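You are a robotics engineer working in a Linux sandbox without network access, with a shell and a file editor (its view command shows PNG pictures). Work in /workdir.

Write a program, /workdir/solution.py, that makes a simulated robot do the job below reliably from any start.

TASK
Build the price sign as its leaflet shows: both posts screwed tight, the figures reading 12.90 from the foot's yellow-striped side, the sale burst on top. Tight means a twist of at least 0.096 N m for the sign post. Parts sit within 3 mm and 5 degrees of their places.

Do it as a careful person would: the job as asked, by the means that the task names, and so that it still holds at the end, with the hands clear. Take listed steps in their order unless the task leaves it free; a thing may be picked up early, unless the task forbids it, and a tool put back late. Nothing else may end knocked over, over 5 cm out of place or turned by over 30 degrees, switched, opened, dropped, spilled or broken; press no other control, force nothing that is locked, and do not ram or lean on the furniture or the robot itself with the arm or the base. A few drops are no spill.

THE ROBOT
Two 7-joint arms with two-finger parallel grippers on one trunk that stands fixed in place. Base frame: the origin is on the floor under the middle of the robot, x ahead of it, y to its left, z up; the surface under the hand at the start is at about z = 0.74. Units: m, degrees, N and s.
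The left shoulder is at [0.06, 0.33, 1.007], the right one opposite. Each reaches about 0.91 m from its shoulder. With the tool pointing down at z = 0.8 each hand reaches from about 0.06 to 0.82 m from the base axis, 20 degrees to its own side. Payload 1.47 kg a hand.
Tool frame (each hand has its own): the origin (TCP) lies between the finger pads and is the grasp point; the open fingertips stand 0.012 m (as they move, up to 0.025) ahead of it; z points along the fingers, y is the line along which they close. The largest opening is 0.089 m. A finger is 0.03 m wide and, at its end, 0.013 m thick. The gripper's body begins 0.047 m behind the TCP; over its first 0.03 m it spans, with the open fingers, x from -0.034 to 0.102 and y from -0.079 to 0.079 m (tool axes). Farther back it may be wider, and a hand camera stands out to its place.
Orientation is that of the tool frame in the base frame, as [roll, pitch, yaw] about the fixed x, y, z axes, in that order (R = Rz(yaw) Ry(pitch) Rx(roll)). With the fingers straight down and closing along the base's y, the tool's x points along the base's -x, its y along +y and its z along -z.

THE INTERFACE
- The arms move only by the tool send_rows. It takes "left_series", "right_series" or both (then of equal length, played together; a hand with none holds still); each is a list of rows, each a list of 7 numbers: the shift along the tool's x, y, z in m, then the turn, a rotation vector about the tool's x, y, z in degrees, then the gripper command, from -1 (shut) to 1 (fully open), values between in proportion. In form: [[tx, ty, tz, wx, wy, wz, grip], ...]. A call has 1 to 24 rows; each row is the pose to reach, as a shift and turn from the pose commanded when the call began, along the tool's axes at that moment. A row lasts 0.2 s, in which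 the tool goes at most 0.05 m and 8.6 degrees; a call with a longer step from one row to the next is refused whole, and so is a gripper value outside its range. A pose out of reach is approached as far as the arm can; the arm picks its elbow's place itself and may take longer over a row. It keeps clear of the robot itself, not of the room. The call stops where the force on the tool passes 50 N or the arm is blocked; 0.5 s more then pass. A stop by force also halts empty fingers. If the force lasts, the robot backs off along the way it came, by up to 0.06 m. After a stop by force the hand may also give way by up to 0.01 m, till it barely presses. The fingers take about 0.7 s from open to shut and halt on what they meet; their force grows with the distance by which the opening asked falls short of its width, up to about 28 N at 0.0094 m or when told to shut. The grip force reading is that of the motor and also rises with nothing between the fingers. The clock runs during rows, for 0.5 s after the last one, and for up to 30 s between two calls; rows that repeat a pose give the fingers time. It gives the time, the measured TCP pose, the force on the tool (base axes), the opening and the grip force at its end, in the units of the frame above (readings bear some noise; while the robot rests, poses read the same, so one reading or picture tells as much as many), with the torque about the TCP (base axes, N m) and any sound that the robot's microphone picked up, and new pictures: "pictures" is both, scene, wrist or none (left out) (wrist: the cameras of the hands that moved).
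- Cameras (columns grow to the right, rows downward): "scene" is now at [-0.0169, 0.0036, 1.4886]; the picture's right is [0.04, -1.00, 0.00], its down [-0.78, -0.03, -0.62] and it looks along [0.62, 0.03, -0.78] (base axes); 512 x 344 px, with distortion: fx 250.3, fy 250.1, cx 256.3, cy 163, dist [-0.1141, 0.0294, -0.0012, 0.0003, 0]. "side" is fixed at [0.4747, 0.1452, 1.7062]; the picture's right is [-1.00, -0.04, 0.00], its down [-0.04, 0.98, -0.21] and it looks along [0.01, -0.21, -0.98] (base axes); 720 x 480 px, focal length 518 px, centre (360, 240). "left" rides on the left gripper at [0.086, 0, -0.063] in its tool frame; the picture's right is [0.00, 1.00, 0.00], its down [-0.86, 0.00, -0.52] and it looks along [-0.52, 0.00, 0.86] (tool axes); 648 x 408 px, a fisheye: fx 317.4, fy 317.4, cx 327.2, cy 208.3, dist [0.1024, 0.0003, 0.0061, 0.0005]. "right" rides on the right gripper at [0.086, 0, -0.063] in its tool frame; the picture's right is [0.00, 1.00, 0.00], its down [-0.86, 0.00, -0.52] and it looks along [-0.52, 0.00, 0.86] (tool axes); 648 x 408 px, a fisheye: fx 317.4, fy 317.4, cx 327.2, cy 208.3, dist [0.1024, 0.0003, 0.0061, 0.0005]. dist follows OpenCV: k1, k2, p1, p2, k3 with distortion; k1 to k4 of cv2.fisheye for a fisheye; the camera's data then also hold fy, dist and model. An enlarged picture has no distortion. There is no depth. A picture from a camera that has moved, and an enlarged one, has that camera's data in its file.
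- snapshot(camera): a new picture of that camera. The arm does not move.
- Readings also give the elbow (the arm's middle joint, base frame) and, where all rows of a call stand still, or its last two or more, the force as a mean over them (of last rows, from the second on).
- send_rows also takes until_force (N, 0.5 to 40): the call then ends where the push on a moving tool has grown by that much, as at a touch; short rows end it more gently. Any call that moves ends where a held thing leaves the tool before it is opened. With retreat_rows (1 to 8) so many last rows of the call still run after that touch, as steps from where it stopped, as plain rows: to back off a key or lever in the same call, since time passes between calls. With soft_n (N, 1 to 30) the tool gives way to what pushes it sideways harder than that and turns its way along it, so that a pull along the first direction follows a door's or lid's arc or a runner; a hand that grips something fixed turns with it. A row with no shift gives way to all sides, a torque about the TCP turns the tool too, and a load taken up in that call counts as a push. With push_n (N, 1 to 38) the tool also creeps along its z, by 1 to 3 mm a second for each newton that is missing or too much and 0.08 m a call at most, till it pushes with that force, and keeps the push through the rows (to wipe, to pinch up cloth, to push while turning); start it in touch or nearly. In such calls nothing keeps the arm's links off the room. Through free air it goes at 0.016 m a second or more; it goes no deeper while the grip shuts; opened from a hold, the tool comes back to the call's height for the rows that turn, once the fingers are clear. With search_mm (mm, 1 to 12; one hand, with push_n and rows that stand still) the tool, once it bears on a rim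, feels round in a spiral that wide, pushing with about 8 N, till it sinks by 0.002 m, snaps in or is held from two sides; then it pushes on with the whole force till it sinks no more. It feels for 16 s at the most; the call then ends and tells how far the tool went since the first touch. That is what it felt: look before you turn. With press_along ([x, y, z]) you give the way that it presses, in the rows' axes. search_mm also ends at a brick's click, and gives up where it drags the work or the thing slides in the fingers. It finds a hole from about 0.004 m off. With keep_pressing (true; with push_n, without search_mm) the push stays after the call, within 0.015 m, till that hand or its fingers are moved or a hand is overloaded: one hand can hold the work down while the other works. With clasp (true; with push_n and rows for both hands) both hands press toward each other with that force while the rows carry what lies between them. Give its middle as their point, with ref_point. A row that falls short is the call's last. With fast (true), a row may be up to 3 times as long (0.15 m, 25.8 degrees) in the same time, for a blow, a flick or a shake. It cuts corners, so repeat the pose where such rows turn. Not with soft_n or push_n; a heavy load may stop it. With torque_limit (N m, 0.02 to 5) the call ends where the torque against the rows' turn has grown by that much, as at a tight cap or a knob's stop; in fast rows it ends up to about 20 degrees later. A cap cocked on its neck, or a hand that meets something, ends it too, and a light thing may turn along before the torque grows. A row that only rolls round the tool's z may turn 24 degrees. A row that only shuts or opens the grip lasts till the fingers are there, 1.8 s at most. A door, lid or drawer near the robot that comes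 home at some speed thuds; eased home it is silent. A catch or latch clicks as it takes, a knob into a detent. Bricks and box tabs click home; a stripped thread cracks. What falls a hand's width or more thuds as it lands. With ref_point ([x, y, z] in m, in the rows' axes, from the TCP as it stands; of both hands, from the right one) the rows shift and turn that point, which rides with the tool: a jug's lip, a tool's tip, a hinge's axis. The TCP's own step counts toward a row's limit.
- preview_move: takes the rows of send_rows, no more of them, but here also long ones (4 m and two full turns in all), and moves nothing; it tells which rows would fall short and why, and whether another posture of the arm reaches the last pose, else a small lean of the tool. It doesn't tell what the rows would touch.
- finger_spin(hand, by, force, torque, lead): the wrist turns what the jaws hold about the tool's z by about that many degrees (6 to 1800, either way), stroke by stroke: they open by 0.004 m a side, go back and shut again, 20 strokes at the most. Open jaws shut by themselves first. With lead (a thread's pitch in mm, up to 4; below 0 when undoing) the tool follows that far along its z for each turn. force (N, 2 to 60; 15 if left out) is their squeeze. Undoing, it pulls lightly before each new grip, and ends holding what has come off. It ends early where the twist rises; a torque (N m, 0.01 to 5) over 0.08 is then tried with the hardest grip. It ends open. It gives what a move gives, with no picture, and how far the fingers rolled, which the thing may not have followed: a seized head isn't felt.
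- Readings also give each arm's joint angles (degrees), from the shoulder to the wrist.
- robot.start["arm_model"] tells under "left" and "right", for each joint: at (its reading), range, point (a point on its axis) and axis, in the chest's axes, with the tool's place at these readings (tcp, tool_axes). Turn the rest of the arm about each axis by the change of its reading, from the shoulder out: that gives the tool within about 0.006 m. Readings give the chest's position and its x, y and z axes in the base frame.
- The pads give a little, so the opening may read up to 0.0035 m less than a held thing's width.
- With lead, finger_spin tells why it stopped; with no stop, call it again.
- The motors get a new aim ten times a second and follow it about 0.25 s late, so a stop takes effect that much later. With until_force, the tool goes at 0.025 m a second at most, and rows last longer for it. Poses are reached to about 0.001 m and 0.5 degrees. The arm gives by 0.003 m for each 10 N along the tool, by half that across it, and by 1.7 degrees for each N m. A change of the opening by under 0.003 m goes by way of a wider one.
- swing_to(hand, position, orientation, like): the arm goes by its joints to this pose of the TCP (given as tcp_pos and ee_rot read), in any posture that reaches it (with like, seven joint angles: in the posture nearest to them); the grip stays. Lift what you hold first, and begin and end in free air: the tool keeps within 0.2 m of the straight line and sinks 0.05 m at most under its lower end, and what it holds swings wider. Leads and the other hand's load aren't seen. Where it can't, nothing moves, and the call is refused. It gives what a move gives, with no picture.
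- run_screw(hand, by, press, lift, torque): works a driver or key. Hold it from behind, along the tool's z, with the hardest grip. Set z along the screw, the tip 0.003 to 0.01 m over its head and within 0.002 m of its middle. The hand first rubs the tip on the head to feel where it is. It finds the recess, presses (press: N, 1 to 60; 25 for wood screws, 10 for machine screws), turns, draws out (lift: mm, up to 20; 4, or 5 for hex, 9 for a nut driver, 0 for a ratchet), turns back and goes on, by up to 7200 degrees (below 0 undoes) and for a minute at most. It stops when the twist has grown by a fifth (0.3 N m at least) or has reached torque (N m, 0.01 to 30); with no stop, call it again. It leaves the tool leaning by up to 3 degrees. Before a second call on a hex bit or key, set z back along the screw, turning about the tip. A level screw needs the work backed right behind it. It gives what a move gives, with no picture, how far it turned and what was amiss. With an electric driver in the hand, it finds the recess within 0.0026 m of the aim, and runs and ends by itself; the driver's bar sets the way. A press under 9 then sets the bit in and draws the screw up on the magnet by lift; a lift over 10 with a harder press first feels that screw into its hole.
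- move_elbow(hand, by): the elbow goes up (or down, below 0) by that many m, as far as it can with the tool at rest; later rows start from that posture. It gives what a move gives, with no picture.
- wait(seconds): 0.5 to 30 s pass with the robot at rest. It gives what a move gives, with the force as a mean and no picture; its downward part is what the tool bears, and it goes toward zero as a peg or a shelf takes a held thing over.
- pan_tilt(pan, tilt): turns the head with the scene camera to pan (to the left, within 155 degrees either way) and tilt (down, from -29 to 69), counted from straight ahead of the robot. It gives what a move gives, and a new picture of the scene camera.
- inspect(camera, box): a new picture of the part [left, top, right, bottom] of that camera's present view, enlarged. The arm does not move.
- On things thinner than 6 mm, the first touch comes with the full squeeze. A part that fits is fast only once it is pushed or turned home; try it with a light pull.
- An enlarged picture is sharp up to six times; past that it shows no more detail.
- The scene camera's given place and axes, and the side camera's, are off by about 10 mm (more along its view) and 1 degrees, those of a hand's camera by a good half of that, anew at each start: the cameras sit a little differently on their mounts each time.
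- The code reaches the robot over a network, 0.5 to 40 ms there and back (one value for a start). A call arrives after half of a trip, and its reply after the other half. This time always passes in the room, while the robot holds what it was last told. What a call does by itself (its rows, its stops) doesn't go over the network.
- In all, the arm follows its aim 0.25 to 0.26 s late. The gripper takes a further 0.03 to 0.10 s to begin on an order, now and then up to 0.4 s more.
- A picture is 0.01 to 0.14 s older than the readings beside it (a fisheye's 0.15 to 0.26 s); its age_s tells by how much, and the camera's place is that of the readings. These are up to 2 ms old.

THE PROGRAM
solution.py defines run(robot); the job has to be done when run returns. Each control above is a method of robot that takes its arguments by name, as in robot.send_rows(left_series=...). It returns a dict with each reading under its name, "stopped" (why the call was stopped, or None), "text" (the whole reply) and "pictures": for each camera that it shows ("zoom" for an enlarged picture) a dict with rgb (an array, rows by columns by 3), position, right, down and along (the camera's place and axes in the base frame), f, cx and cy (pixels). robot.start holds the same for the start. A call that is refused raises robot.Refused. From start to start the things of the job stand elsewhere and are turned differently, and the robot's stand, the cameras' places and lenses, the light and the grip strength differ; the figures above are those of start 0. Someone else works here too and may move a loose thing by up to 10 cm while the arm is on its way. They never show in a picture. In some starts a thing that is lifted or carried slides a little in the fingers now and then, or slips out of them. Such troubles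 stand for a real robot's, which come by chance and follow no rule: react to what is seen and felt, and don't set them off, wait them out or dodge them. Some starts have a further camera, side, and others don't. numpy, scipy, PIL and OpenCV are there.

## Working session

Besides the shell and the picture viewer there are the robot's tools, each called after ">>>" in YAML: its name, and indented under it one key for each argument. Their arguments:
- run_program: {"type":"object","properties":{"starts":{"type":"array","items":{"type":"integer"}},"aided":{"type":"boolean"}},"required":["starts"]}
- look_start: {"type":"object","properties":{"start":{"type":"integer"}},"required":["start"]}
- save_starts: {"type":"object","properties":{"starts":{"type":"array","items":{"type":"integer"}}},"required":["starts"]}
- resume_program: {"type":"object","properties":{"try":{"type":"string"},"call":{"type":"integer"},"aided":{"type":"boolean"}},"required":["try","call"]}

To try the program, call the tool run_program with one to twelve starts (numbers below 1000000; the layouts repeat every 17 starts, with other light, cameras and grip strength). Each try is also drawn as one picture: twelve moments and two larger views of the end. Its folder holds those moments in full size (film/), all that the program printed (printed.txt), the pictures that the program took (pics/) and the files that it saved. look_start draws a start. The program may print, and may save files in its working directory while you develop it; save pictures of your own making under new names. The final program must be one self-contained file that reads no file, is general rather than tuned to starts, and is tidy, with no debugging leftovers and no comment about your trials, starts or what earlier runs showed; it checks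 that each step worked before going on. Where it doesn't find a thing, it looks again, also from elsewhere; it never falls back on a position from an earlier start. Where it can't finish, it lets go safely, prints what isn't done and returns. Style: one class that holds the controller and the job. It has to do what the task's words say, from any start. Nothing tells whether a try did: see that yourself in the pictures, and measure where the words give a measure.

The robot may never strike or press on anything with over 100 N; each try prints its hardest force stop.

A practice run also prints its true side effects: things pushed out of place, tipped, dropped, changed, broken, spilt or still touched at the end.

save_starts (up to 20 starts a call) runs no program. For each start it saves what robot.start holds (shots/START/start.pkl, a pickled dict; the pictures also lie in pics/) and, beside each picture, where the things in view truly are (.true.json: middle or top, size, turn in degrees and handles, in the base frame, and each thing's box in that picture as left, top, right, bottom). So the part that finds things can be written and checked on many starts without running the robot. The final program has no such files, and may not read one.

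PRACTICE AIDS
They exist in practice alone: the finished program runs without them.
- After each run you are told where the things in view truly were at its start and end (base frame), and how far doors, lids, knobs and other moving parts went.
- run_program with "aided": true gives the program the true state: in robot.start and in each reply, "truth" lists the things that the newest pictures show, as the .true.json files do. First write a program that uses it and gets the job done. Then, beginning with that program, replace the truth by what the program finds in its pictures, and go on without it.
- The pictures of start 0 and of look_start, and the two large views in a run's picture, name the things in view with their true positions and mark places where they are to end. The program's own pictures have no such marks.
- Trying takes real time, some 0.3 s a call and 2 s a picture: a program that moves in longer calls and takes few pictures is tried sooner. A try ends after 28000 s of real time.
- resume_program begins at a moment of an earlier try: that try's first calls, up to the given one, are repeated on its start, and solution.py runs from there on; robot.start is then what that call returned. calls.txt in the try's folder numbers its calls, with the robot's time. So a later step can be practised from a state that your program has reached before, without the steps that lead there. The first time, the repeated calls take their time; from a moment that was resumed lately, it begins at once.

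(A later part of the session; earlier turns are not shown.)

```bash
cd /workdir && cat geo.py && cat ctl.py
```

```text
"""Builds the price sign: two posts, the rail, the figures 12.90 and the sale burst."""
from contextlib import suppress
from itertools import product

import cv2
import numpy as np
from scipy.optimize import linear_sum_assignment
from scipy.spatial.transform import Rotation

TABLE = 0.74
TRUNK_FRONT = 0.14
FULL_OPENING = 0.089
FINGERTIP = 0.025
HANDS = ("left", "right")


class Record:
    """A few named values."""

    def __init__(self, **values):
        self.__dict__.update(values)


class Mishap(Exception):
    """A step went wrong; it can be tried again."""


class Unfinished(Exception):
    """The job cannot go on."""


# Poses are 4 x 4 matrices; lengths are in metres and angles in degrees.

inverse = np.linalg.inv


def shift(x=0.0, y=0.0, z=0.0):
    pose = np.eye(4)
    pose[:3, 3] = x, y, z
    return pose


def turn(x=0.0, y=0.0, z=0.0):
    pose = np.eye(4)
    pose[:3, :3] = Rotation.from_rotvec([x, y, z], degrees=True).as_matrix()
    return pose


def apply(pose, points):
    return np.asarray(points) @ pose[:3, :3].T + pose[:3, 3]


def turn_of(pose):
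    return Rotation.from_matrix(pose[:3, :3]).as_rotvec(degrees=True)


def yaw_of(pose):
    return np.degrees(np.arctan2(pose[1, 0], pose[0, 0]))


def gap(first, second):
    """Distance and angle between two poses."""
    step = inverse(first) @ second
    return np.linalg.norm(step[:3, 3]), np.linalg.norm(turn_of(step))


def unit(vectors):
    return vectors / np.linalg.norm(vectors, axis=-1, keepdims=True)


def ramp(value, low, high):
    return np.clip((value - low) / (high - low), 0, 1)


def between(start, goal, step):
    """Poses on the straight way to the goal, at most a row apart."""
    way, swing = goal[:3, 3] - start[:3, 3], turn_of(inverse(start) @ goal)
    count = int(np.ceil(max(1, np.linalg.norm(way) / step, np.linalg.norm(swing) / 7)))
    return [shift(*way * t) @ start @ turn(*swing * t) for t in np.arange(1, count + 1) / count]


def hand_pose(point, azimuth, lean=0.0):
    """Fingers down at the point, the camera towards the azimuth, the body leaning to that side."""
    return shift(*point) @ turn(z=azimuth) @ turn(x=180) @ turn(y=-lean)


HAND_CAMERA = shift(0.086, 0, -0.063) @ turn(y=-31.1) @ turn(z=90)


def view_pose(point, azimuth, elevation, distance):
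    """The tool pose at which the hand's camera looks at the point."""
    pose = hand_pose(point, azimuth, 58.9 - elevation)
    camera = pose @ HAND_CAMERA
    return shift(*(point - camera[:3, 2] * distance - camera[:3, 3])) @ pose


def hand_spheres(opening):
    """Balls (x, y, z, radius) in the tool frame that fill the fingers, and the rest of the hand."""
    tip = FINGERTIP - 0.013 * ramp(opening, 0.04, FULL_OPENING) ** 2
    finger = [(0.0125, 0.003, 0.003, 0.003), (0.0125, 0.003, 0.012, 0.003), (0.0125, 0.003, 0.025, 0.003),
              (0.009, 0.007, 0.017, 0.007), (0.009, 0.007, 0.032, 0.007), (0.007, 0.01, 0.047, 0.009)]
    fingers = [(i * x, j * (opening / 2 + y), tip - z, r) for x, y, z, r in finger for i in (-1, 0, 1) for j in (-1, 1)]
    halves = [(0, opening / 2 + 0.022, tip - 0.063, 0.011), (0, 0.072, -0.056, 0.012), (0, 0.076, -0.072, 0.013),
              (0.012, 0.034, -0.064, 0.019), (-0.012, 0.034, -0.064, 0.019), (0, 0.018, -0.1, 0.037)]
    body = [(x, j * y, z, r) for x, y, z, r in halves for j in (-1, 1)]
    body += [(0.012, 0, -0.064, 0.019), (-0.012, 0, -0.064, 0.019), (-0.04, 0, -0.103, 0.028), (0.09, 0, -0.08, 0.027),
             (0.055, 0, -0.105, 0.015), (0, 0, -0.155, 0.055), (0, 0, -0.21, 0.06)]
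    return np.array(fingers), np.array(body)


def arm_chain(arm, angles):
    """For each set of joint angles: the joints' points, their axes and the tool pose."""
    rotation, offset = np.tile(np.eye(3), (len(angles), 1, 1)), np.zeros((len(angles), 3))
    points, axes = [], []
    for point, axis, change in zip(arm.points, arm.axes, np.radians(angles - arm.at).T):
        points.append(rotation @ point + offset)
        axes.append(rotation @ axis)
        rotation = rotation @ Rotation.from_rotvec(change[:, None] * axis).as_matrix()
        offset = points[-1] - rotation @ point
    tool = np.tile(np.eye(4), (len(angles), 1, 1))
    tool[:, :3, :3], tool[:, :3, 3] = rotation @ arm.tool, rotation @ arm.tcp + offset
    return np.stack(points, 1), np.stack(axes, 1), tool


def arm_solve(arm, poses):
    """Joint angles with the elbow up for each tool pose, and the degrees left to the nearest limit."""
    goal, goal_z = poses[:, :3, 3], poses[:, :3, 2]
    way = goal - 0.25 * goal_z - arm.points[0]
    angles = np.tile([0.0, 25.0, -20.0, 95.0, 0.0, 70.0, 0.0], (len(poses), 1))
    angles[:, 0] = arm.axes[0][2] * np.degrees(np.arctan2(way[:, 1], way[:, 0])) + 20
    free = [0, 1, 3, 4, 5]
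    for _ in range(16):
        points, axes, tool = arm_chain(arm, angles)
        tcp, z = tool[:, :3, 3], tool[:, :3, 2]
        error = np.hstack([goal - tcp, 0.2 * (goal_z - z)])
        slope = np.dstack([np.cross(axes, tcp[:, None] - points), 0.2 * np.cross(axes, z[:, None])])[:, free]
        step = np.linalg.solve(slope @ slope.transpose(0, 2, 1) + 2e-4 * np.eye(5), slope @ error[..., None])[..., 0]
        angles[:, free] += np.degrees(step / np.maximum(1, np.abs(step).max(1, keepdims=True) / 0.35))
        angles[:, 3] = np.maximum(angles[:, 3], 30)
    x, goal_x = tool[:, :3, 0], poses[:, :3, 0]
    angles[:, 6] = np.degrees(np.arctan2((np.cross(x, goal_x) * axes[:, 6]).sum(1), (x * goal_x).sum(1)))
    spare = np.minimum(np.minimum(angles - arm.range[:, 0], arm.range[:, 1] - angles).min(1) - 8, angles[:, 3] - 38)
    return angles, np.where(np.abs(error).max(1) < 1e-3, spare, -1)


# The things. Each has its origin under its middle, x along its width and its front towards -y.

def block(length, width, bottom, top, x=0.0, y=0.0):
    return np.array([(x + i * length / 2, y + j * width / 2, z) for i in (-1, 1) for j in (-1, 1) for z in (bottom, top)])


def rod(radius, bottom, top, x=0.0):
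    return np.array([(x + radius * np.cos(a), radius * np.sin(a), z) for a in np.radians(range(0, 360, 30)) for z in (bottom, top)])


def star():
    """The burst's head: its core and its twelve spikes."""
    angles = np.radians(range(0, 360, 15))
    reach = np.tile([1, 0.76], 12)
    rim = np.c_[0.056 * reach * np.cos(angles), 0.0952 + 0.0338 * reach * np.sin(angles)]
    pieces = [rim[1::2]] + [rim[[i - 1, i, i + 1]] for i in range(0, 24, 2)]
    return [np.array([(x, y, z) for x, z in piece for y in (-0.002, 0.002)]) for piece in pieces]


def pinch(tip, azimuth, lean):
    """A grasp with the fingertips at that point of the part."""
    return hand_pose(tip, azimuth, lean) @ shift(z=-FINGERTIP)


def side_grasps(azimuth, heights, beyond, width, leans, frame=np.eye(4)):
    """Slanting grasps for a part that has fallen over; the fingertips' corners reach so far beyond its middle."""
    grasps = []
    for side, height, lean, sign in product((azimuth, azimuth + 180), heights, leans, (-1, 1)):
        corner = 0.0125 * abs(np.cos(np.radians(lean))) + 0.003 * (1 - np.sin(np.radians(lean)))
        tip = apply(turn(z=side), (sign * (corner - beyond), 0, height))
        grasps.append(Record(pose=frame @ pinch(tip, side, sign * lean), width=width, opening=width + 0.008, firm=False))
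    return grasps


# Poses in which the shut fingertips, or their lower corner, press on the origin.
PRESSES = np.array([hand_pose((0, 0, 0), azimuth, lean) @ shift(-0.0125 * np.sign(lean), 0, -FINGERTIP)
                    for azimuth, lean in product(range(0, 360, 20), (0, -20, 20, -35, 35, -50, 50, -65, 65))])


def top_grasps(poses, width, firm=True):
    return [Record(pose=pose, width=width, opening=width + (0.016 if firm else 0.01), firm=firm) for pose in poses]


def kind_of(name, solids, looks, attitudes=(np.eye(4),), **traits):
    """A kind of thing: the convex solids it fills, those that show in each tint, and the ways it can stand or lie."""
    corners = np.vstack(solids)
    middle = (corners.min(0) + corners.max(0)) / 2
    boxes = np.array([(solid.min(0), solid.max(0)) for solid in solids])
    marks = np.vstack([list(product(*(np.linspace(a, b, int((b - a) / 0.015) + 2) for a, b in zip(*boxes[0])))), corners])
    return Record(**dict(dict(shade=-1.0, fallen_looks=looks, least_share=0.42, weight=middle, face=0.004, play=0.0, flips=[turn(z=0), turn(z=180)], grasps=[]), **traits),
                  name=name, solids=solids, looks=looks, corners=corners, middle=middle,
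                  radius=np.linalg.norm(corners - middle, axis=1).max(),
                  boxes=boxes, marks=np.unique(marks.round(4), axis=0),
                  attitudes=[shift(*-apply(way, middle)[:2], -apply(way, corners)[:, 2].min()) @ way for way in attitudes])


def is_upright(pose):
    return pose[2, 2] > 0.7


def looks_of(kind, pose):
    return kind.looks if is_upright(pose) else kind.fallen_looks


def middle_of(thing):
    return apply(thing.pose, thing.kind.middle)


STUDS = (-0.06, 0.06)
SOCKETS = dict(zip("1290", (-0.0787, -0.034, 0.034, 0.0787)))
PEGS = (-0.04, 0.04)
RACK_SLOTS = 0.067 * (np.arange(6) - 2.5)
FOOT_TOP, POST_BODY, THREAD, SOCKET_FLOOR, HOLDER_FLOOR = 0.017, 0.07, 0.004, 0.015, 0.008
FOOT_TRAIL = 0.135
HOVER = 0.03
RAISING = (40, 50, 60, 70, 80)
UPRIGHT, FLAT = np.eye(4), turn(x=90)

FOOT = kind_of(
    "foot", [block(0.199, 0.09, 0, 0.016)] + [block(0.008, 0.008, 0, 0.029, x) for x in STUDS],
    dict(dark=[block(0.199, 0.0776, 0, 0.016, y=0.0058)],
         yellow=[block(0.184, 0.012, 0.016, 0.0165, y=-0.039), block(0.184, 0.0003, 0.0075, 0.0165, y=-0.045)]),
    shade=0.006, flips=[UPRIGHT])

POST_SOLIDS = [rod(0.01, 0, POST_BODY), rod(0.004, POST_BODY, 0.083)]
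POST_GLEAM = [rod(0.0079, 0.0005, 0.0695, 0.0032), rod(0.0032, POST_BODY, 0.082, 0.0013)]  # a lying post mirrors the ceiling here
POST = kind_of(
    "post", POST_SOLIDS, dict(pale=[rod(0.01, POST_BODY - 0.0004, POST_BODY)]), (UPRIGHT, turn(y=-90)),
    fallen_looks=dict(pale=POST_GLEAM), depth=0.012, turns=range(0, 360, 30),
    grasps=top_grasps([pinch((0, 0, 0.02), a, 0) for a in range(0, 360, 30)], 0.02)
    + side_grasps(0, [0.038], 0.008, 0.02, RAISING) + side_grasps(0, [0.012, 0.035, 0.058], 0.003, 0.02, (60, 90, 120)))

RAIL_SOLIDS = [block(0.2035, 0.0216, 0, 0.017), block(0.0193, 0.0113, 0.017, 0.039)]
RAIL_SOLIDS += [block(0.0425, 0.0112, 0.017, 0.0295, x) for x in SOCKETS.values()]
RAIL = kind_of(
    "rail", RAIL_SOLIDS, dict(red=RAIL_SOLIDS), (UPRIGHT, FLAT), depth=0.013, turns=(0, 180), weight=np.array([0, 0, 0.01]),
    grasps=top_grasps([pinch((0, 0, 0.019 + 0.016 * abs(np.sin(np.radians(lean)))), a, lean)
                       for a in (0, 180) for lean in (0, 12, -12, -24, -36)], 0.0115)
    + top_grasps([pinch((x, 0, 0.019), a, 0) for x in (-0.034, 0.034) for a in (0, 180)], 0.0112, firm=False)
    + side_grasps(90, [0.0435], 0.009, 0.0193, (62, 70, 78)))

TILE_SOLIDS = [block(0.036, 0.0045, 0, 0.056)]
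TILE = kind_of(
    "tile", TILE_SOLIDS, dict(pale=TILE_SOLIDS), (UPRIGHT, FLAT, turn(y=90)), depth=0.015, turns=(0,), play=2.0, face=0.013,
    flips=[turn(z=a) @ way for a in (0, 180) for way in (UPRIGHT, shift(z=0.056) @ turn(y=180))],
    grasps=top_grasps([pinch((0, 0, 0.0185 + abs(lean) / 4000), a, lean) for a in (0, 180) for lean in (0, 12, -12, 24, -24, -36)], 0.0045)
    + top_grasps([pinch((0, 0, 0.031), a, lean) @ shift(z=0.006) for a in (0, 180) for lean in (-130, -90, -50, 50, 90, 130)], 0.0045, firm=False)
    + side_grasps(90, [0.033], 0.0018, 0.036, RAISING) + side_grasps(90, [0.023], 0.0018, 0.036, (120, 130, 140))
    + side_grasps(90, [0.008, 0.028, 0.048], 0.0012, 0.036, [90])
    + side_grasps(90, [0], 0.0012, 0.056, (45, 65, 90, 115, 135), shift(z=0.028) @ turn(y=90)))

BURST_SOLIDS = [block(0.012, 0.004, 0, 0.07)] + star()
BURST = kind_of(
    "burst", BURST_SOLIDS, dict(yellow=BURST_SOLIDS), (UPRIGHT, FLAT), depth=0.025, turns=(0, 180), play=2.5, weight=np.array([0, 0, 0.089]), face=0.022,
    grasps=top_grasps([pinch((0, 0, 0.094), a, lean) @ shift(z=0.02 - abs(lean) / 2000)
                       for a in (0, 180) for lean in (0, 15, -15, -30, -40, -50, -60)], 0.004)
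    + side_grasps(90, [0.045], 0.0016, 0.012, RAISING + (90, 105, 120, 135)) + side_grasps(90, [0.025], 0.0012, 0.012, (90, 120)))

RACK = kind_of("tile rack", [block(0.41, 0.03, 0, HOLDER_FLOOR)] + [block(0.044, 0.013, 0, 0.023, x) for x in RACK_SLOTS], {})
HOLDER = kind_of("post holder", [block(0.13, 0.05, 0, HOLDER_FLOOR)] + [block(0.008, 0.008, 0, 0.02, x) for x in PEGS], {})
STAND = kind_of("burst stand", [block(0.06, 0.04, 0, HOLDER_FLOOR), block(0.026, 0.018, 0, 0.034)], {})
RACKED_TILES = [block(0.036, 0.0045, 0.02, 0.064, x) for x in RACK_SLOTS]
PEGGED_POSTS = [solid + (x, 0, HOLDER_FLOOR) for solid in POST_SOLIDS for x in PEGS]
STANDING_BURST = [solid + (0, 0, HOLDER_FLOOR) for solid in BURST_SOLIDS]
FULL_RACK = kind_of("row of tiles", RACK.solids + RACKED_TILES, dict(pale=RACKED_TILES))
FULL_HOLDER = kind_of("pair of posts", HOLDER.solids + PEGGED_POSTS, dict(pale=[rod(0.01, 0.0776, 0.078, x) for x in PEGS]), least_share=0.56)
FULL_STAND = kind_of("burst in its stand", STAND.solids + STANDING_BURST, dict(yellow=STANDING_BURST), play=BURST.play)
LEAFLET = kind_of("leaflet", [block(length, 0.02, -0.01, 0.3, y=0.01) for length in (0.43, 1.4)],
                  dict(pale=[block(0.42, 0, 0, 0.03)], ink=[block(0.135, 0, 0.03, 0.092, 0.125)]), flips=[UPRIGHT])
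LEAFLET.attitudes = [turn(x=-27)]

# The centre lines of the printed figures, in millimetres across and up the tile.
STROKES = {
    "0": [(0, 49), (5, 47), (8, 41), (8, 29), (5, 23), (0, 21), (-5, 23), (-8, 29), (-8, 41), (-5, 47), (0, 49)],
    "1": [(-5, 44), (1, 49), (1, 21)],
    "2": [(-7, 44), (-4, 48), (0, 49), (5, 47), (7, 42), (5, 36), (-8, 21), (8, 21)],
    "5": [(7, 49), (-6, 49), (-7, 37), (0, 39), (6, 36), (8, 30), (5, 23), (0, 21), (-7, 24)],
    "7": [(-8, 49), (8, 49), (-2, 21)],
    "9": [(8, 41), (5, 35), (0, 33), (-5, 35), (-8, 41), (-5, 47), (0, 49), (5, 47), (8, 41), (8, 28), (5, 23), (0, 21), (-6, 24)],
}


def sits(kind, pose, place):
    """Whether a part with this measured pose is in that place."""
    step = inverse(place) @ pose
    angle = np.degrees(np.arccos(min(1, step[2, 2]))) if kind is POST else np.linalg.norm(turn_of(step))
    return np.hypot(*step[:2, 3]) < 0.004 and abs(apply(step, kind.middle)[2] - kind.middle[2]) < 0.0035 and angle < 6


def unrolled(pose):
    """A fallen post's pose with its x axis on top."""
    return pose if is_upright(pose) else pose @ turn(z=np.degrees(np.arctan2(pose[2, 1], pose[2, 0])))


def set_on(kind, pose, height):
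    """The pose raised or lowered till the thing's lowest corner is at that height."""
    return shift(z=height - apply(pose, kind.corners)[:, 2].min()) @ pose


def laid_level(kind, pose):
    """The pose turned about the thing's middle till its steepest axis is plumb."""
    axis = pose[:3, np.argmax(np.abs(pose[2, :3]))]
    middle = apply(pose, kind.middle)
    return shift(*middle) @ turn(*np.degrees(np.cross(axis * np.sign(axis[2]), (0, 0, 1)))) @ shift(*-middle) @ pose


def levelled(kind, pose):
    """The pose set level on the table, a holder's plate or the foot, if it nearly is so."""
    level = laid_level(kind, pose)
    for height in (0, HOLDER_FLOOR, 0.016):
        resting = set_on(kind, level, TABLE + height)
        if np.linalg.norm(apply(resting, kind.corners) - apply(pose, kind.corners), axis=1).max() < 0.005:
            return resting
    return None
from see import *


class Controller:
    def __init__(self, robot):
        self.robot = robot
        self.now = robot.start
        chest = np.array(self.now["chest position"])
        self.arms = {hand: Record(
            at=np.array(model["at"]), range=np.array(model["range"]), points=model["point"] + chest,
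            axes=model["axis"] / np.linalg.norm(model["axis"], axis=1, keepdims=True), tcp=model["tcp"] + chest,
            tool=Rotation.from_matrix(np.transpose(model["tool_axes"])).as_matrix())
            for hand, model in robot.start["arm_model"].items()}
        self.lenses = {camera: Record(f=picture["f"], centre=np.array([picture["cx"], picture["cy"]]), size=picture["rgb"].shape[1::-1])
                       for camera, picture in robot.start["pictures"].items()}
        self.mounts = {camera: np.eye(4) for camera in ("scene", *HANDS)}
        self.opening = dict.fromkeys(HANDS, FULL_OPENING)
        self.barred = {hand: [] for hand in HANDS}
        self.hand, self.load, self.head, self.overview = HANDS[0], None, None, None
        self.things, self.steps, self.within_reach = [], [], False

    # Moving the arms

    def call(self, name, **arguments):
        reply = getattr(self.robot, name)(**arguments)
        if "left_tcp_pos" in reply:
            self.now = reply
        if self.load:
            part = self.load.part
            part.pose = self.tool() @ inverse(self.load.grasp)
            if abs(self.reading("gripper_width") - self.load.width) > 0.0038:
                part.pose, part.lost, self.load = set_on(part.kind, part.pose, TABLE), True, None
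                raise Mishap(f"the {part.kind.name} slipped out of the fingers")
        return reply

    def reading(self, name, hand=None):
        return np.array(self.now[f"{hand or self.hand}_{name}"])

    def tool(self, hand=None):
        pose = shift(*self.reading("tcp_pos", hand))
        pose[:3, :3] = Rotation.from_euler("xyz", self.reading("ee_rot", hand), degrees=True).as_matrix()
        return pose

    def rows(self, path, **options):
        """Sends the poses as rows; returns why the call was stopped, if it was."""
        back, grip = inverse(self.tool()), 2 * self.opening[self.hand] / FULL_OPENING - 1
        series = [[float(v) for v in (*(back @ pose)[:3, 3], *turn_of(back @ pose), grip)] for pose in path]
        return self.call("send_rows", **{self.hand + "_series": series}, **options)["stopped"]

    def line(self, goal, step=0.02, **options):
        """Goes straight to the goal; returns why it was stopped, if it was."""
        path = between(self.tool(), goal, step) + [goal]
        for first in range(0, len(path), 24):
            stage = path[first:first + 24]
            if stopped := self.rows(stage, **options):
                return stopped
            distance, angle = gap(self.tool(), stage[-1])
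            if distance > 0.025 or angle > 1.5:
                return "out of reach"
        return None

    def rise(self, height):
        self.line(shift(z=height) @ self.tool(), 0.01)

    def settle(self, goal):
        """Goes straight to the goal and takes out what error is left."""
        for _ in range(3):
            distance, angle = gap(self.tool(), goal)
            if distance < 0.0006 and angle < 0.5:
                break
            self.line(goal, 0.012)

    def jaws(self, opening):
        self.opening[self.hand] = min(opening, FULL_OPENING)
        self.rows([self.tool()] * 2)
        return self.reading("gripper_width")

    def swing(self, goal):
        """Goes to the goal by the joints, in two halves if the arm finds no way in one; returns whether it got there."""
        arm = self.arms[self.hand]
        angles = arm_solve(arm, goal[None])[0]
        halfway = (angles + self.reading("joint angles")) / 2
        for stages in ([(goal, angles)], [(arm_chain(arm, halfway)[2][0], halfway), (goal, angles)]):
            with suppress(self.robot.Refused):
                for pose, like in stages:
                    orientation = Rotation.from_matrix(pose[:3, :3]).as_euler("xyz", degrees=True).tolist()
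                    if self.call("swing_to", hand=self.hand, position=pose[:3, 3].tolist(), orientation=orientation, like=like[0].tolist())["stopped"]:
                        return False
                return not self.rows([self.tool()])
        return False

    def travel(self, goal):
        """Takes the hand to the goal, as high over the things on the table as is needed; returns whether it got there."""
        arm, start = self.arms[self.hand], self.tool()

        def raised(pose, rise):
            inward = (arm.points[0] - pose[:3, 3]) * (1, 1, 0)
            return shift(*inward * max(0, rise - 0.04) * 0.6) @ shift(z=rise) @ pose

        def room(rises):
            first, last = raised(start, rises[0]), raised(goal, rises[1])
            ends, spare = arm_solve(arm, np.array([first, last]))
            if spare[1] < 0 or (rises[0] and spare[0] < 0):
                return -1
            if not rises[0]:
                ends[0] = self.reading("joint angles")
            legs = arm_solve(arm, np.array(between(start, first, 0.02) + between(goal, last, 0.02)))[0]
            on_arc, on_legs = (np.min(self.clearance(self.hand, angles, self.opening[self.hand], load=self.load))
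                               for angles in (np.linspace(*ends, 40), legs))
            return min(on_arc, on_legs + 0.02)

        rooms = {}
        for rises in sorted(product((0, 0.04, 0.09, 0.15), repeat=2), key=sum):
            rooms[rises] = room(rises)
            if rooms[rises] > 0.025:
                break
        rises = max(rooms, key=lambda rises: rooms[rises] - 0.02 * sum(rises))
        if rises[0]:
            self.line(raised(start, rises[0]))
        if self.swing(raised(goal, rises[1])) and rises[1]:
            self.line(goal)
        distance, angle = gap(self.tool(), goal)
        if distance < 0.015 and angle < 6:
            return True
        self.barred[self.hand].append(goal)
        return False

    def reach(self, goal):
        if not self.travel(goal):
            raise Mishap(f"the {self.hand} hand did not get there")

    def rest_pose(self, hand):
        side = 1 if hand == "left" else -1
        return hand_pose((0.25, 0.36 * side, 1.08), -120 * side)

    def park(self):
        if gap(self.tool(), self.rest_pose(self.hand))[0] > 0.02:
            self.reach(self.rest_pose(self.hand))

    def use(self, hand):
        """Makes this the working hand, unless the other one holds a part; the other one gets out of the way."""
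        if hand != self.hand and not self.load:
            self.park()
            self.hand = hand

    # Room and reach

    def others(self, *parts):
        """The things whose places are known, without these."""
        return [thing for thing in self.things if not thing.lost and not any(thing is part for part in parts)]

    def distances(self, points, without=(), table=True):
        """Distance of each point from the table and the things on it."""
        nearest = points[..., 2] - TABLE if table else np.full(points.shape[:-1], np.inf)
        for thing in self.others(*without, self.load and self.load.part):
            near = np.linalg.norm(points - middle_of(thing), axis=-1) < thing.kind.radius + 0.11
            local = apply(inverse(thing.pose), points[near])[:, None]
            beyond = np.maximum(thing.kind.boxes[:, 0] - local, local - thing.kind.boxes[:, 1])
            nearest[near] = np.minimum(nearest[near], np.linalg.norm(np.maximum(beyond, 0), axis=-1).min(1))
        return nearest

    def outside(self, points):
        """How far each point lies outside the outline round all the things on the table."""
        ways = rod(1, 0, 0)[::2].T
        corners = np.vstack([apply(thing.pose, thing.kind.solids[0]) for thing in self.others()])
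        return (points @ ways - (corners @ ways).max(0)).max(-1)

    def clearance(self, hand, angles, opening, target=None, load=None):
        """For each posture, the room round the fingers and their load, and round the hand and arm."""
        joints, _, tools = arm_chain(self.arms[hand], angles)
        fingers, body = hand_spheres(opening)
        if load:
            corners = apply(inverse(load.grasp), load.part.kind.corners)
            fingers = np.vstack([fingers, np.c_[corners, np.zeros(len(corners))]])
        near, far = (balls[:, :3] @ tools[:, :3, :3].transpose(0, 2, 1) + tools[:, None, :3, 3] for balls in (fingers, body))
        share = np.linspace(0, 1, 6)[:, None]
        forearm = joints[:, 3:4] * (1 - share) + joints[:, 5:6] * share
        return ((self.distances(near, [target]) - fingers[:, 3]).min(1),
                np.minimum((np.minimum(self.distances(far), far[..., 0] - TRUNK_FRONT) - body[:, 3]).min(1), self.distances(forearm).min(1) - 0.07))

    def strain(self, hand, poses, opening, target=None, margin=0.0, load=None):
        """What it costs to put the tool at each pose: endless where it is out of reach or would collide."""
        angles, spare = arm_solve(self.arms[hand], poses)
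        cost, reached = np.full(len(poses), np.inf), spare > 0
        for barred in self.barred[hand]:
            reached &= (np.linalg.norm(poses[:, :3, 3] - barred[:3, 3], axis=1) > 0.04) | ((poses * barred)[:, :3, :3].sum((1, 2)) < 2.95)
        if reached.any():
            fingers, body = np.array(self.clearance(hand, angles[reached], opening, target, load)) - margin
            tight = ramp(fingers, 0.004, 0) + 2 * ramp(body, 0.03, 0) ** 2 + ramp(spare[reached], 25, 0) ** 2
            cost[reached] = np.where((fingers > 0) & (body > 0.002), tight, np.inf)
        return cost
```

```bash
cd /workdir && cat job.py
```

```text
from eye import *


class Job(Eyes):
    # Planning

    def bare(self, points):
        """Which points lie over the table's plain wood, or over a part that stood on it at the start."""
        wood = cv2.morphologyEx(self.overview.tints["wood"], cv2.MORPH_CLOSE, cv2.getStructuringElement(cv2.MORPH_ELLIPSE, (21, 21)))
        ground = points * (1, 1, 0) + (0, 0, TABLE)
        return (sample(wood, project(self.overview, ground)).reshape(points.shape[:-1]) > 0.5) & (self.outside(ground) < 0.068)

    def table_rests(self, part, attitude, count):
        """Poses in which the part has room on the bare table, mostly near by."""
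        margin = 0.028 if is_upright(attitude) else 0.008
        spots = np.array([shift(x, y, TABLE) for x, y in product(np.arange(0.3, 0.8, 0.02), np.arange(-0.36, 0.37, 0.02))])
        spots = spots[(self.distances(spots[:, :3, 3], [part], table=False) > margin + 0.01) & self.bare(spots[:, :3, 3])]
        poses = (spots[:, None] @ np.array([turn(z=yaw_of(self.rack.pose) + a) @ attitude for a in range(0, 360, 30)])).reshape(-1, 4, 4)
        points = part.kind.marks @ poses[:, :3, :3].transpose(0, 2, 1) + poses[:, None, :3, 3]
        outward = points - points.mean(1, keepdims=True)
        fringe = points + 0.7 * margin * outward / np.linalg.norm(outward[..., :2] + 1e-9, axis=2, keepdims=True)
        poses = poses[(self.distances(points, [part], table=False).min(1) > margin) & self.bare(fringe).all(1)]
        order = np.linalg.norm(poses[:, :3, 3] - part.pose[:3, 3], axis=1) + np.random.default_rng(0).exponential(1.5, len(poses))
        return list(poses[order.argsort()[:count]])

    def rests(self, part):
        """Places where the part can be put down in order to take it anew, and whether each is a socket."""
        kind = part.kind
        berths = [berth @ turn(z=a) for berth in self.berths(part) for a in (kind.turns if kind is POST else (0, 180))]
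        if kind is POST and self.load and self.load.misfits:
            berths = []
        ways = [kind.attitudes[0]] if kind in (RAIL, POST) else []
        if not is_upright(part.pose):
            ways += [kind.attitudes[1] @ turn(z=a) for a in (0, 180)]
        loose = [pose for way in ways for pose in self.table_rests(part, way, 150 if kind is RAIL and is_upright(way) else 36)]
        return [(pose, True) for pose in berths] + [(pose, False) for pose in loose]

    def grasp_costs(self, part, poses, grasps):
        """Cost, by pose of the part, hand and grasp, of holding it there and of lifting it clear."""
        tools = np.array(poses)[:, None] @ np.array([grasp.pose for grasp in grasps])
        costs = np.full((len(poses), len(HANDS), len(grasps)), np.inf)
        lost, part.lost = part.lost, True
        for (index, hand), (opening, firm) in product(enumerate(HANDS), {(grasp.opening, grasp.firm) for grasp in grasps}):
            chosen = np.array([(grasp.opening, grasp.firm) == (opening, firm) for grasp in grasps]) & (tools[..., 2, 2] < -0.1)
            for rise in (0, part.kind.depth + HOVER):
                if chosen.any():
                    cost = self.strain(hand, shift(z=rise) @ tools[chosen], opening, margin=0 if firm else -0.0015)
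                    costs[:, index][chosen] = cost + (costs[:, index][chosen] if rise else 0)
                    chosen[chosen] = np.isfinite(cost)
        part.lost = lost
        return costs + 4 * (1 - np.abs(tools[:, None, :, 2, 2])) + [0 if grasp.firm else 3 for grasp in grasps]

    def plan(self, part, relay=True, aside=False):
        """The cheapest first move towards the part's seat: straight there, or to a rest on the way."""
        kind = part.kind
        grasps = kind.grasps + ([Record(**vars(self.load), pose=self.load.grasp)] if self.load else [])
        takes = [part.pose]
        if kind is RAIL and is_upright(part.pose):
            takes += [part.pose @ shift(z=0.03) @ turn(x=a) @ shift(z=-0.028) for a in (-16, -8, 8, 16)]
        take = self.grasp_costs(part, takes, grasps)
        take[1:] += 3
        if self.load:
            take[:] = np.inf
            take[0, HANDS.index(self.hand), -1] = 0
        goals = [(self.seat_of(part) @ turn(z=a), True) for a in kind.turns]
        costs = self.grasp_costs(part, [pose for pose, _ in goals], grasps) + [0 if grasp.firm else np.inf for grasp in grasps]
        onward = costs.min(0)
        final = not aside and np.isfinite(take.min(0) + onward).any()
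        if not final and relay and (goals := self.rests(part) or goals):
            poses = np.array([pose for pose, _ in goals])
            holding = self.grasp_costs(part, poses, grasps) + 2 * np.linalg.norm(poses[:, :3, 3] - part.pose[:3, 3], axis=1)[:, None, None]
            if self.load:
                onward[:, -1] = np.inf
            for _ in range(3):
                costs = holding + (holding + onward).min((1, 2), keepdims=True) + 5
                onward = np.minimum(onward, costs.min(0))
        total = costs + take.min(0)
        goal, hand, grasp = np.unravel_index(total.argmin(), total.shape)
        return Record(cost=total.min(), hand=HANDS[hand], grasp=grasps[grasp], take=inverse(part.pose) @ takes[take[:, hand, grasp].argmin()],
                      goal=goals[goal][0], socket=goals[goal][1], final=final, onward=onward)

    def slides(self, part):
        """Poses to which a lying part can be slid in a straight line, on what it lies on or down from that to the table."""
        marks = apply(part.pose, np.vstack([part.kind.weight, part.kind.marks]))
        marks[:, 2] = np.maximum(marks[:, 2], middle_of(part)[2] + 0.001)
        least = min(0.002, self.distances(marks, [part], table=False).min() - 0.001)
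        for heading in range(0, 360, 15):
            for length in np.arange(0.015, 0.2, 0.015):
                way = turn(z=heading)[:3, 0] * length
                if self.distances(marks + way, [part], table=False).min() < least:
                    break
                pose, ground = shift(*way) @ part.pose, (marks + way) * (1, 1, 0) + (0, 0, TABLE + 0.003)
                borne = self.distances(ground, [part], table=False) == 0
                if borne[0]:
                    yield pose
                elif not borne.any() and self.bare(ground).all():
                    yield set_on(part.kind, laid_level(part.kind, pose), TABLE)

    def best_slide(self, part, onward):
        """A way to slide the part under the shut fingertips to where it can be taken, or at least has more room."""
        kind, poses = part.kind, np.array(list(self.slides(part)))
        if not len(poses):
            return None
        points = poses[:, :3, :3] @ kind.weight + poses[:, :3, 3]
        ways = (points - apply(part.pose, kind.weight)) * (1, 1, 0)
        takes = self.grasp_costs(part, poses, kind.grasps) + onward
        costs = np.minimum(takes.min((1, 2)), 60) + 12 / (0.5 + np.isfinite(takes).sum((1, 2))) + 15 * np.linalg.norm(ways, axis=1)
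        costs -= 60 * np.minimum(0.1, self.distances(points + (0, 0, 0.06), [part], table=False))
        top = apply(part.pose, kind.weight) + (0, 0, np.ptp(kind.corners[:, 1]) / 2)
        for way, lead in product(ways[costs.argsort()[:30]], (0, 0.5, 1)):
            presses = shift(*top + unit(way) * lead * kind.face) @ PRESSES
            stages = [presses @ shift(z=-0.04)] + [shift(*way * share) @ presses for share in (0, 0.3, 0.6, 1)]
            strains = np.array([sum(self.strain(hand, stage, 0, part) for stage in stages) + 3 * presses[:, 2, 2] for hand in HANDS])
            if np.isfinite(strains).any():
                hand, press = np.unravel_index(strains.argmin(), strains.shape)
                return Record(hand=HANDS[hand], press=presses[press], way=way)
        return None

    def spin_pose(self, hand, post):
        """Where the hand has room to turn a quarter each way round the seated post, and at what cost."""
        poses = np.array([self.seat_of(post) @ pinch((0, 0, 0.024), a, 0) for a in range(0, 360, 10)])
        costs = self.strain(hand, poses, 0.03, post)
        windows = np.max([np.roll(costs, k) for k in range(-9, 10)], 0) + costs
        return windows.min(), poses[windows.argmin()]

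    def hardship(self, foot_pose):
        """How hard the posts and the burst would be to fit with the foot standing there."""
        before = [(thing, thing.pose) for thing in self.things]
        self.foot.pose = foot_pose
        cost = sum(min(self.spin_pose(hand, post)[0] for hand in HANDS) for post in self.posts)
        for part in self.steps[:-1]:
            part.pose = self.seat_of(part)
        if np.isfinite(cost):
            cost += self.plan(self.burst, relay=False).cost
        for thing, pose in before:
            thing.pose = pose
        return cost

    def stretch(self, foot_pose):
        """The larger of the studs' distances from the nearer shoulder."""
        return max(min(np.linalg.norm((apply(foot_pose, (x, 0, 0)) - arm.points[0])[:2]) for arm in self.arms.values()) for x in STUDS)

    def pulls(self):
        """Ways to draw the foot along by a stud; it trails behind the hand like a cart."""
        rim = np.array([(x, y, 0.005) for x in np.linspace(-0.1, 0.1, 11) for y in np.linspace(-0.045, 0.045, 5)])

        def room(pose, *without):
            return self.distances(apply(pose, rim), (self.foot, *without), table=False).min()

        least = min(0.012, room(self.foot.pose) - 0.001)
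        for stud, heading in product(STUDS, range(0, 360, 15)):
            way, pose, blocked = turn(z=heading)[:3, 0], self.foot.pose, False
            grips = np.array([hand_pose((0, 0, 0), heading + side) for side in (-90, 90)])
            for length in np.arange(0.015, 0.14, 0.015):
                swerve = np.degrees(0.015 * (way @ pose[:3, 1]) / FOOT_TRAIL) * np.sign(stud)
                pose = shift(*way * 0.015) @ pose @ shift(x=stud) @ turn(z=swerve) @ shift(x=-stud)
                if room(pose, self.rail) < least:
                    break
                blocked = blocked or room(pose) < least
                yield Record(stud=(stud, 0, FOOT_TOP + FINGERTIP + 0.002), way=way * length, grips=grips, pose=pose,
                             blocked=blocked, cost=10 * length + 1.5 * blocked + 200 * max(0, self.stretch(pose) - 0.68))

    def best_pull(self):
        found = []
        for pull in sorted(self.pulls(), key=lambda pull: pull.cost):
            grips = shift(*apply(self.foot.pose, pull.stud)) @ pull.grips
            costs = np.array([self.strain(hand, grips, 0.03) + self.strain(hand, shift(*pull.way) @ grips, 0.008, self.foot)
                              for hand in HANDS])
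            if np.isfinite(costs).any():
                hand, side = np.unravel_index(costs.argmin(), costs.shape)
                pull.hand, pull.grip = HANDS[hand], pull.grips[side]
                pull.cost += min(20, self.hardship(pull.pose))
                found.append(pull)
                if len(found) == 24:
                    break
        return min(found, key=lambda pull: pull.cost, default=None)

    # Handling the parts

    def grip(self, thing, grasp_at, width, opening):
        """Comes down on the thing and shuts the fingers on it; grasp_at gives the tool's pose for the thing as it stands."""
        self.jaws(opening)
        self.reach(shift(z=0.035) @ grasp_at() @ shift(z=-0.02))
        if thing in (self.foot, self.rail):
            self.confirm(thing)
        goal = grasp_at()
        self.settle(shift(z=0.01) @ goal @ shift(z=-0.02))
        if self.line(goal, 0.005, until_force=4):
            self.rise(0.001)
        else:
            self.settle(goal)
        if gap(self.tool(), goal)[0] > 0.005 or abs(self.jaws(0) - width) > 0.003:
            raise Mishap(f"the fingers missed the {thing.kind.name}")

    def withdraw(self):
        """Takes the open fingers back off the part and up."""
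        self.line(self.tool() @ shift(z=-0.02), 0.01)
        self.rise(0.04)

    def take(self, part, move):
        grasp = move.grasp
        self.grip(part, lambda: part.pose @ move.take @ grasp.pose, grasp.width, grasp.opening)
        self.load = Record(part=part, grasp=grasp.pose, width=grasp.width, opening=grasp.opening, firm=grasp.firm, misfits=0)
        self.rise(part.kind.depth + HOVER)

    def lower(self, part, move, place):
        """Lets the held part down into the place, feeling for the opening if it meets the rim; returns whether it is in."""
        goal = place @ self.load.grasp
        depth = part.kind.depth if move.socket else 0
        above, below = shift(z=depth + 0.003) @ goal, shift(z=-0.025) @ goal
        if not self.line(above, 0.005, until_force=3):
            self.settle(above)
            self.line(below, 0.002, until_force=3)
        if not move.socket:
            return True
        bottom = goal[2, 3] + THREAD * (part.kind is POST and move.final)
        entered = bottom + 0.003 if part.kind is RAIL else above[2, 3] - 0.006
        if bottom + 0.002 < self.tool()[2, 3] < above[2, 3] + 0.001:
            self.line(below, 0.002, until_force=4)
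        height = self.tool()[2, 3]
        if height > above[2, 3] + 0.001:
            self.load.grasp = shift(z=height - above[2, 3] + 0.003) @ self.load.grasp
            self.load.misfits += 2 * (part.kind is POST)
        elif height > entered:
            stopped = self.rows([self.tool()] * 2, push_n=6, search_mm=4, press_along=(-self.tool()[2, :3]).tolist())
            return self.tool()[2, 3] < entered or part.kind is not RAIL and "sank" in (stopped or "")
        return height < entered

    def put(self, part, move):
        """Carries the held part to the move's goal and lets go of it there, if it goes in."""
        load, place = self.load, move.goal
        turned = inverse(self.seat_of(part)) @ place @ turn(z=(0, 0.7, -0.7)[load.misfits % 3])
        hover = shift(z=part.kind.depth + HOVER)
        self.reach(shift(z=0.025 * (part.kind is POST and load.firm)) @ hover @ place @ load.grasp)
        if move.final:
            self.confirm(self.foot)
            if part.base is self.rail:
                self.glance(self.rail)
            place = self.seat_of(part) @ turned
        if part.kind is not POST:
            self.gauge()
        self.settle(hover @ place @ load.grasp)
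        if not self.lower(part, move, place) and load.misfits < 5:
            load.misfits += 1
            return self.rise(part.kind.depth + HOVER)
        part.pose, self.load = place, None
        self.jaws(min(load.opening, load.width + 0.012))
        if part.kind is POST and move.final:
            self.screw(part)
        self.withdraw()

    def screw(self, post):
        """Turns the post, which stands between the open fingers, till it is tight."""
        pose = self.spin_pose(self.hand, post)[1]
        pose[:2, 3] = self.tool()[:2, 3]
        if self.swing(shift(z=self.tool()[2, 3] - pose[2, 3]) @ pose):
            self.settle(pose)
        for _ in range(2):
            stopped = self.call("finger_spin", hand=self.hand, by=1440, lead=1.25, torque=0.14)["stopped"]
            post.tight = "torque" in (stopped or "")
            if post.tight:
                break
        self.jaws(0.036)

    def tighten(self, post):
        """Screws in a post that stands loose on its stud."""
        self.use(min(HANDS, key=lambda hand: self.spin_pose(hand, post)[0]))
        self.grip(post, lambda: self.spin_pose(self.hand, post)[1], 0.02, 0.036)
        self.jaws(0.032)
        self.screw(post)
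        self.withdraw()

    def slide(self, part, onward):
        """Slides a lying part that the fingers cannot take to a better place."""
        move = None if self.load or is_upright(part.pose) else self.best_slide(part, onward)
        if move is None:
            raise Unfinished(f"the {part.kind.name} cannot be brought to its place")
        self.use(move.hand)
        self.jaws(0)
        self.reach(move.press @ shift(z=-0.04))
        self.settle(move.press @ shift(z=-0.012))
        if self.line(shift(z=-0.008) @ move.press, 0.002, until_force=2):
            path = between(self.tool(), shift(*move.way) @ self.tool(), 0.01)
            self.rows(path, push_n=3, press_along=(-self.tool()[2, :3]).tolist())
            part.pose = shift(*move.way) @ part.pose
        self.rise(0.004)
        self.withdraw()

    def at_seat(self, part):
        flips = [UPRIGHT] if part.kind is TILE else [UPRIGHT, shift(z=THREAD)] if part.kind is POST else part.kind.flips
        return any(sits(part.kind, part.pose, self.seat_of(part) @ flip) for flip in flips)

    def check(self, part):
        """Measures the part and notes whether it is in its place in the sign."""
        self.locate(part)
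        part.placed = self.at_seat(part) and (part.kind is not POST or part.tight)
        return part.placed

    def advance(self, part, aside=False):
        """Moves the part into its seat, or one step towards it."""
        if not self.load:
            if not part.lost:
                self.use(self.plan(part, aside=aside).hand)
            if self.check(part):
                return
        if not self.load and part.kind is POST and self.at_seat(part):
            self.tighten(part)
        else:
            move = self.plan(part, aside=aside)
            if np.isinf(move.cost):
                return self.slide(part, move.onward)
            self.use(move.hand)
            if not self.load:
                self.take(part, move)
            self.put(part, move)
            if self.load or not move.final:
                return
        if not self.check(part):
            raise Mishap(f"the {part.kind.name} is not in its place")

    def draw_foot_near(self):
        """Draws the foot a step towards the robot if the arms could not work on it; returns whether it may stay."""
        if self.hardship(self.foot.pose) < 6 and self.stretch(self.foot.pose) < 0.7:
            return True
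        pull = self.best_pull()
        if pull is None:
            return True
        if pull.blocked:
            self.things.append(Record(kind=FOOT, pose=pull.pose, lost=False))
            try:
                self.advance(self.rail, aside=True)
            finally:
                self.things.pop()
            return False
        self.use(pull.hand)
        self.grip(self.foot, lambda: shift(*apply(self.foot.pose, pull.stud)) @ pull.grip, 0.008, 0.024)
        self.line(shift(*pull.way) @ self.tool(), 0.006)
        self.jaws(0.03)
        self.withdraw()
        self.foot.pose = pull.pose
        self.locate(self.foot)
        return False

    def review(self):
        """Measures the foot, and every part on the posts, anew."""
        self.locate(self.foot)
        for part in self.steps[len(self.posts):]:
            if part.placed and not self.load:
                self.check(part)

    def set_down(self):
        """Lowers whatever is between the fingers till it touches something, and lets go of it."""
        self.load = None
        if self.opening[self.hand] == 0 and self.reading("gripper_width") > 0.003:
            self.line(shift(z=-0.2) @ self.tool(), 0.005, until_force=2)
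        self.jaws(self.reading("gripper_width") + 0.014)
        if self.tool()[2, 3] < TABLE + 0.25:
            self.withdraw()

    def recover(self):
        """After a mishap: gets the hand clear and sees how the sign stands."""
        if self.load:
            self.rise(0.03)
        else:
            self.set_down()
        if self.steps:
            self.review()

    def lay_out(self):
        """Gives each part its seat, and lists the parts in the leaflet's order."""
        figures = [self.tiles[figure] for figure in SOCKETS]
        for post, x in zip(self.posts, STUDS):
            post.base, post.seat, post.tight = self.foot, shift(x, 0, FOOT_TOP), False
        self.rail.base, self.rail.seat = self.foot, shift(z=FOOT_TOP + POST_BODY)
        for part, x in zip(figures + [self.burst], [*SOCKETS.values(), 0]):
            part.base, part.seat = self.rail, shift(x, 0, SOCKET_FLOOR)
        self.steps = self.posts + [self.rail] + figures + [self.burst]

    def work(self):
        """Does the next thing that is to do; returns whether the sign is finished."""
        part = next((part for part in self.steps if not part.placed), None)
        if not self.steps:
            self.survey()
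            self.lay_out()
        elif self.load:
            held = self.load.part
            self.advance(held, aside=self.load.misfits >= 3 or held is not part or not self.within_reach)
        elif not self.within_reach:
            self.within_reach = self.draw_foot_near()
        elif part:
            self.advance(part)
        else:
            self.review()
            return all(part.placed for part in self.steps)
        return False

    def build(self):
        """Works till the sign is finished, and starts afresh from what it sees after each mishap."""
        trouble = None
        for _ in range(90):
            try:
                if trouble:
                    self.recover()
                    trouble = None
                if self.work():
                    return
            except (Mishap, self.robot.Refused) as mishap:
                trouble = mishap
                self.log("MISHAP", mishap)
        raise Unfinished(trouble or "the parts do not stay in their places")

    def run(self):
        try:
            self.build()
            print("The sign is built.")
        except Unfinished as reason:
            missing = [f"{part.kind.name} {getattr(part, 'figure', '')}".strip() for part in self.steps if not part.placed]
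            print(f"Not done, because {reason}. Still to be fitted: {', '.join(missing) or 'everything'}.")
            with suppress(self.robot.Refused):
                self.set_down()
        with suppress(Mishap, self.robot.Refused):
            self.park()
```

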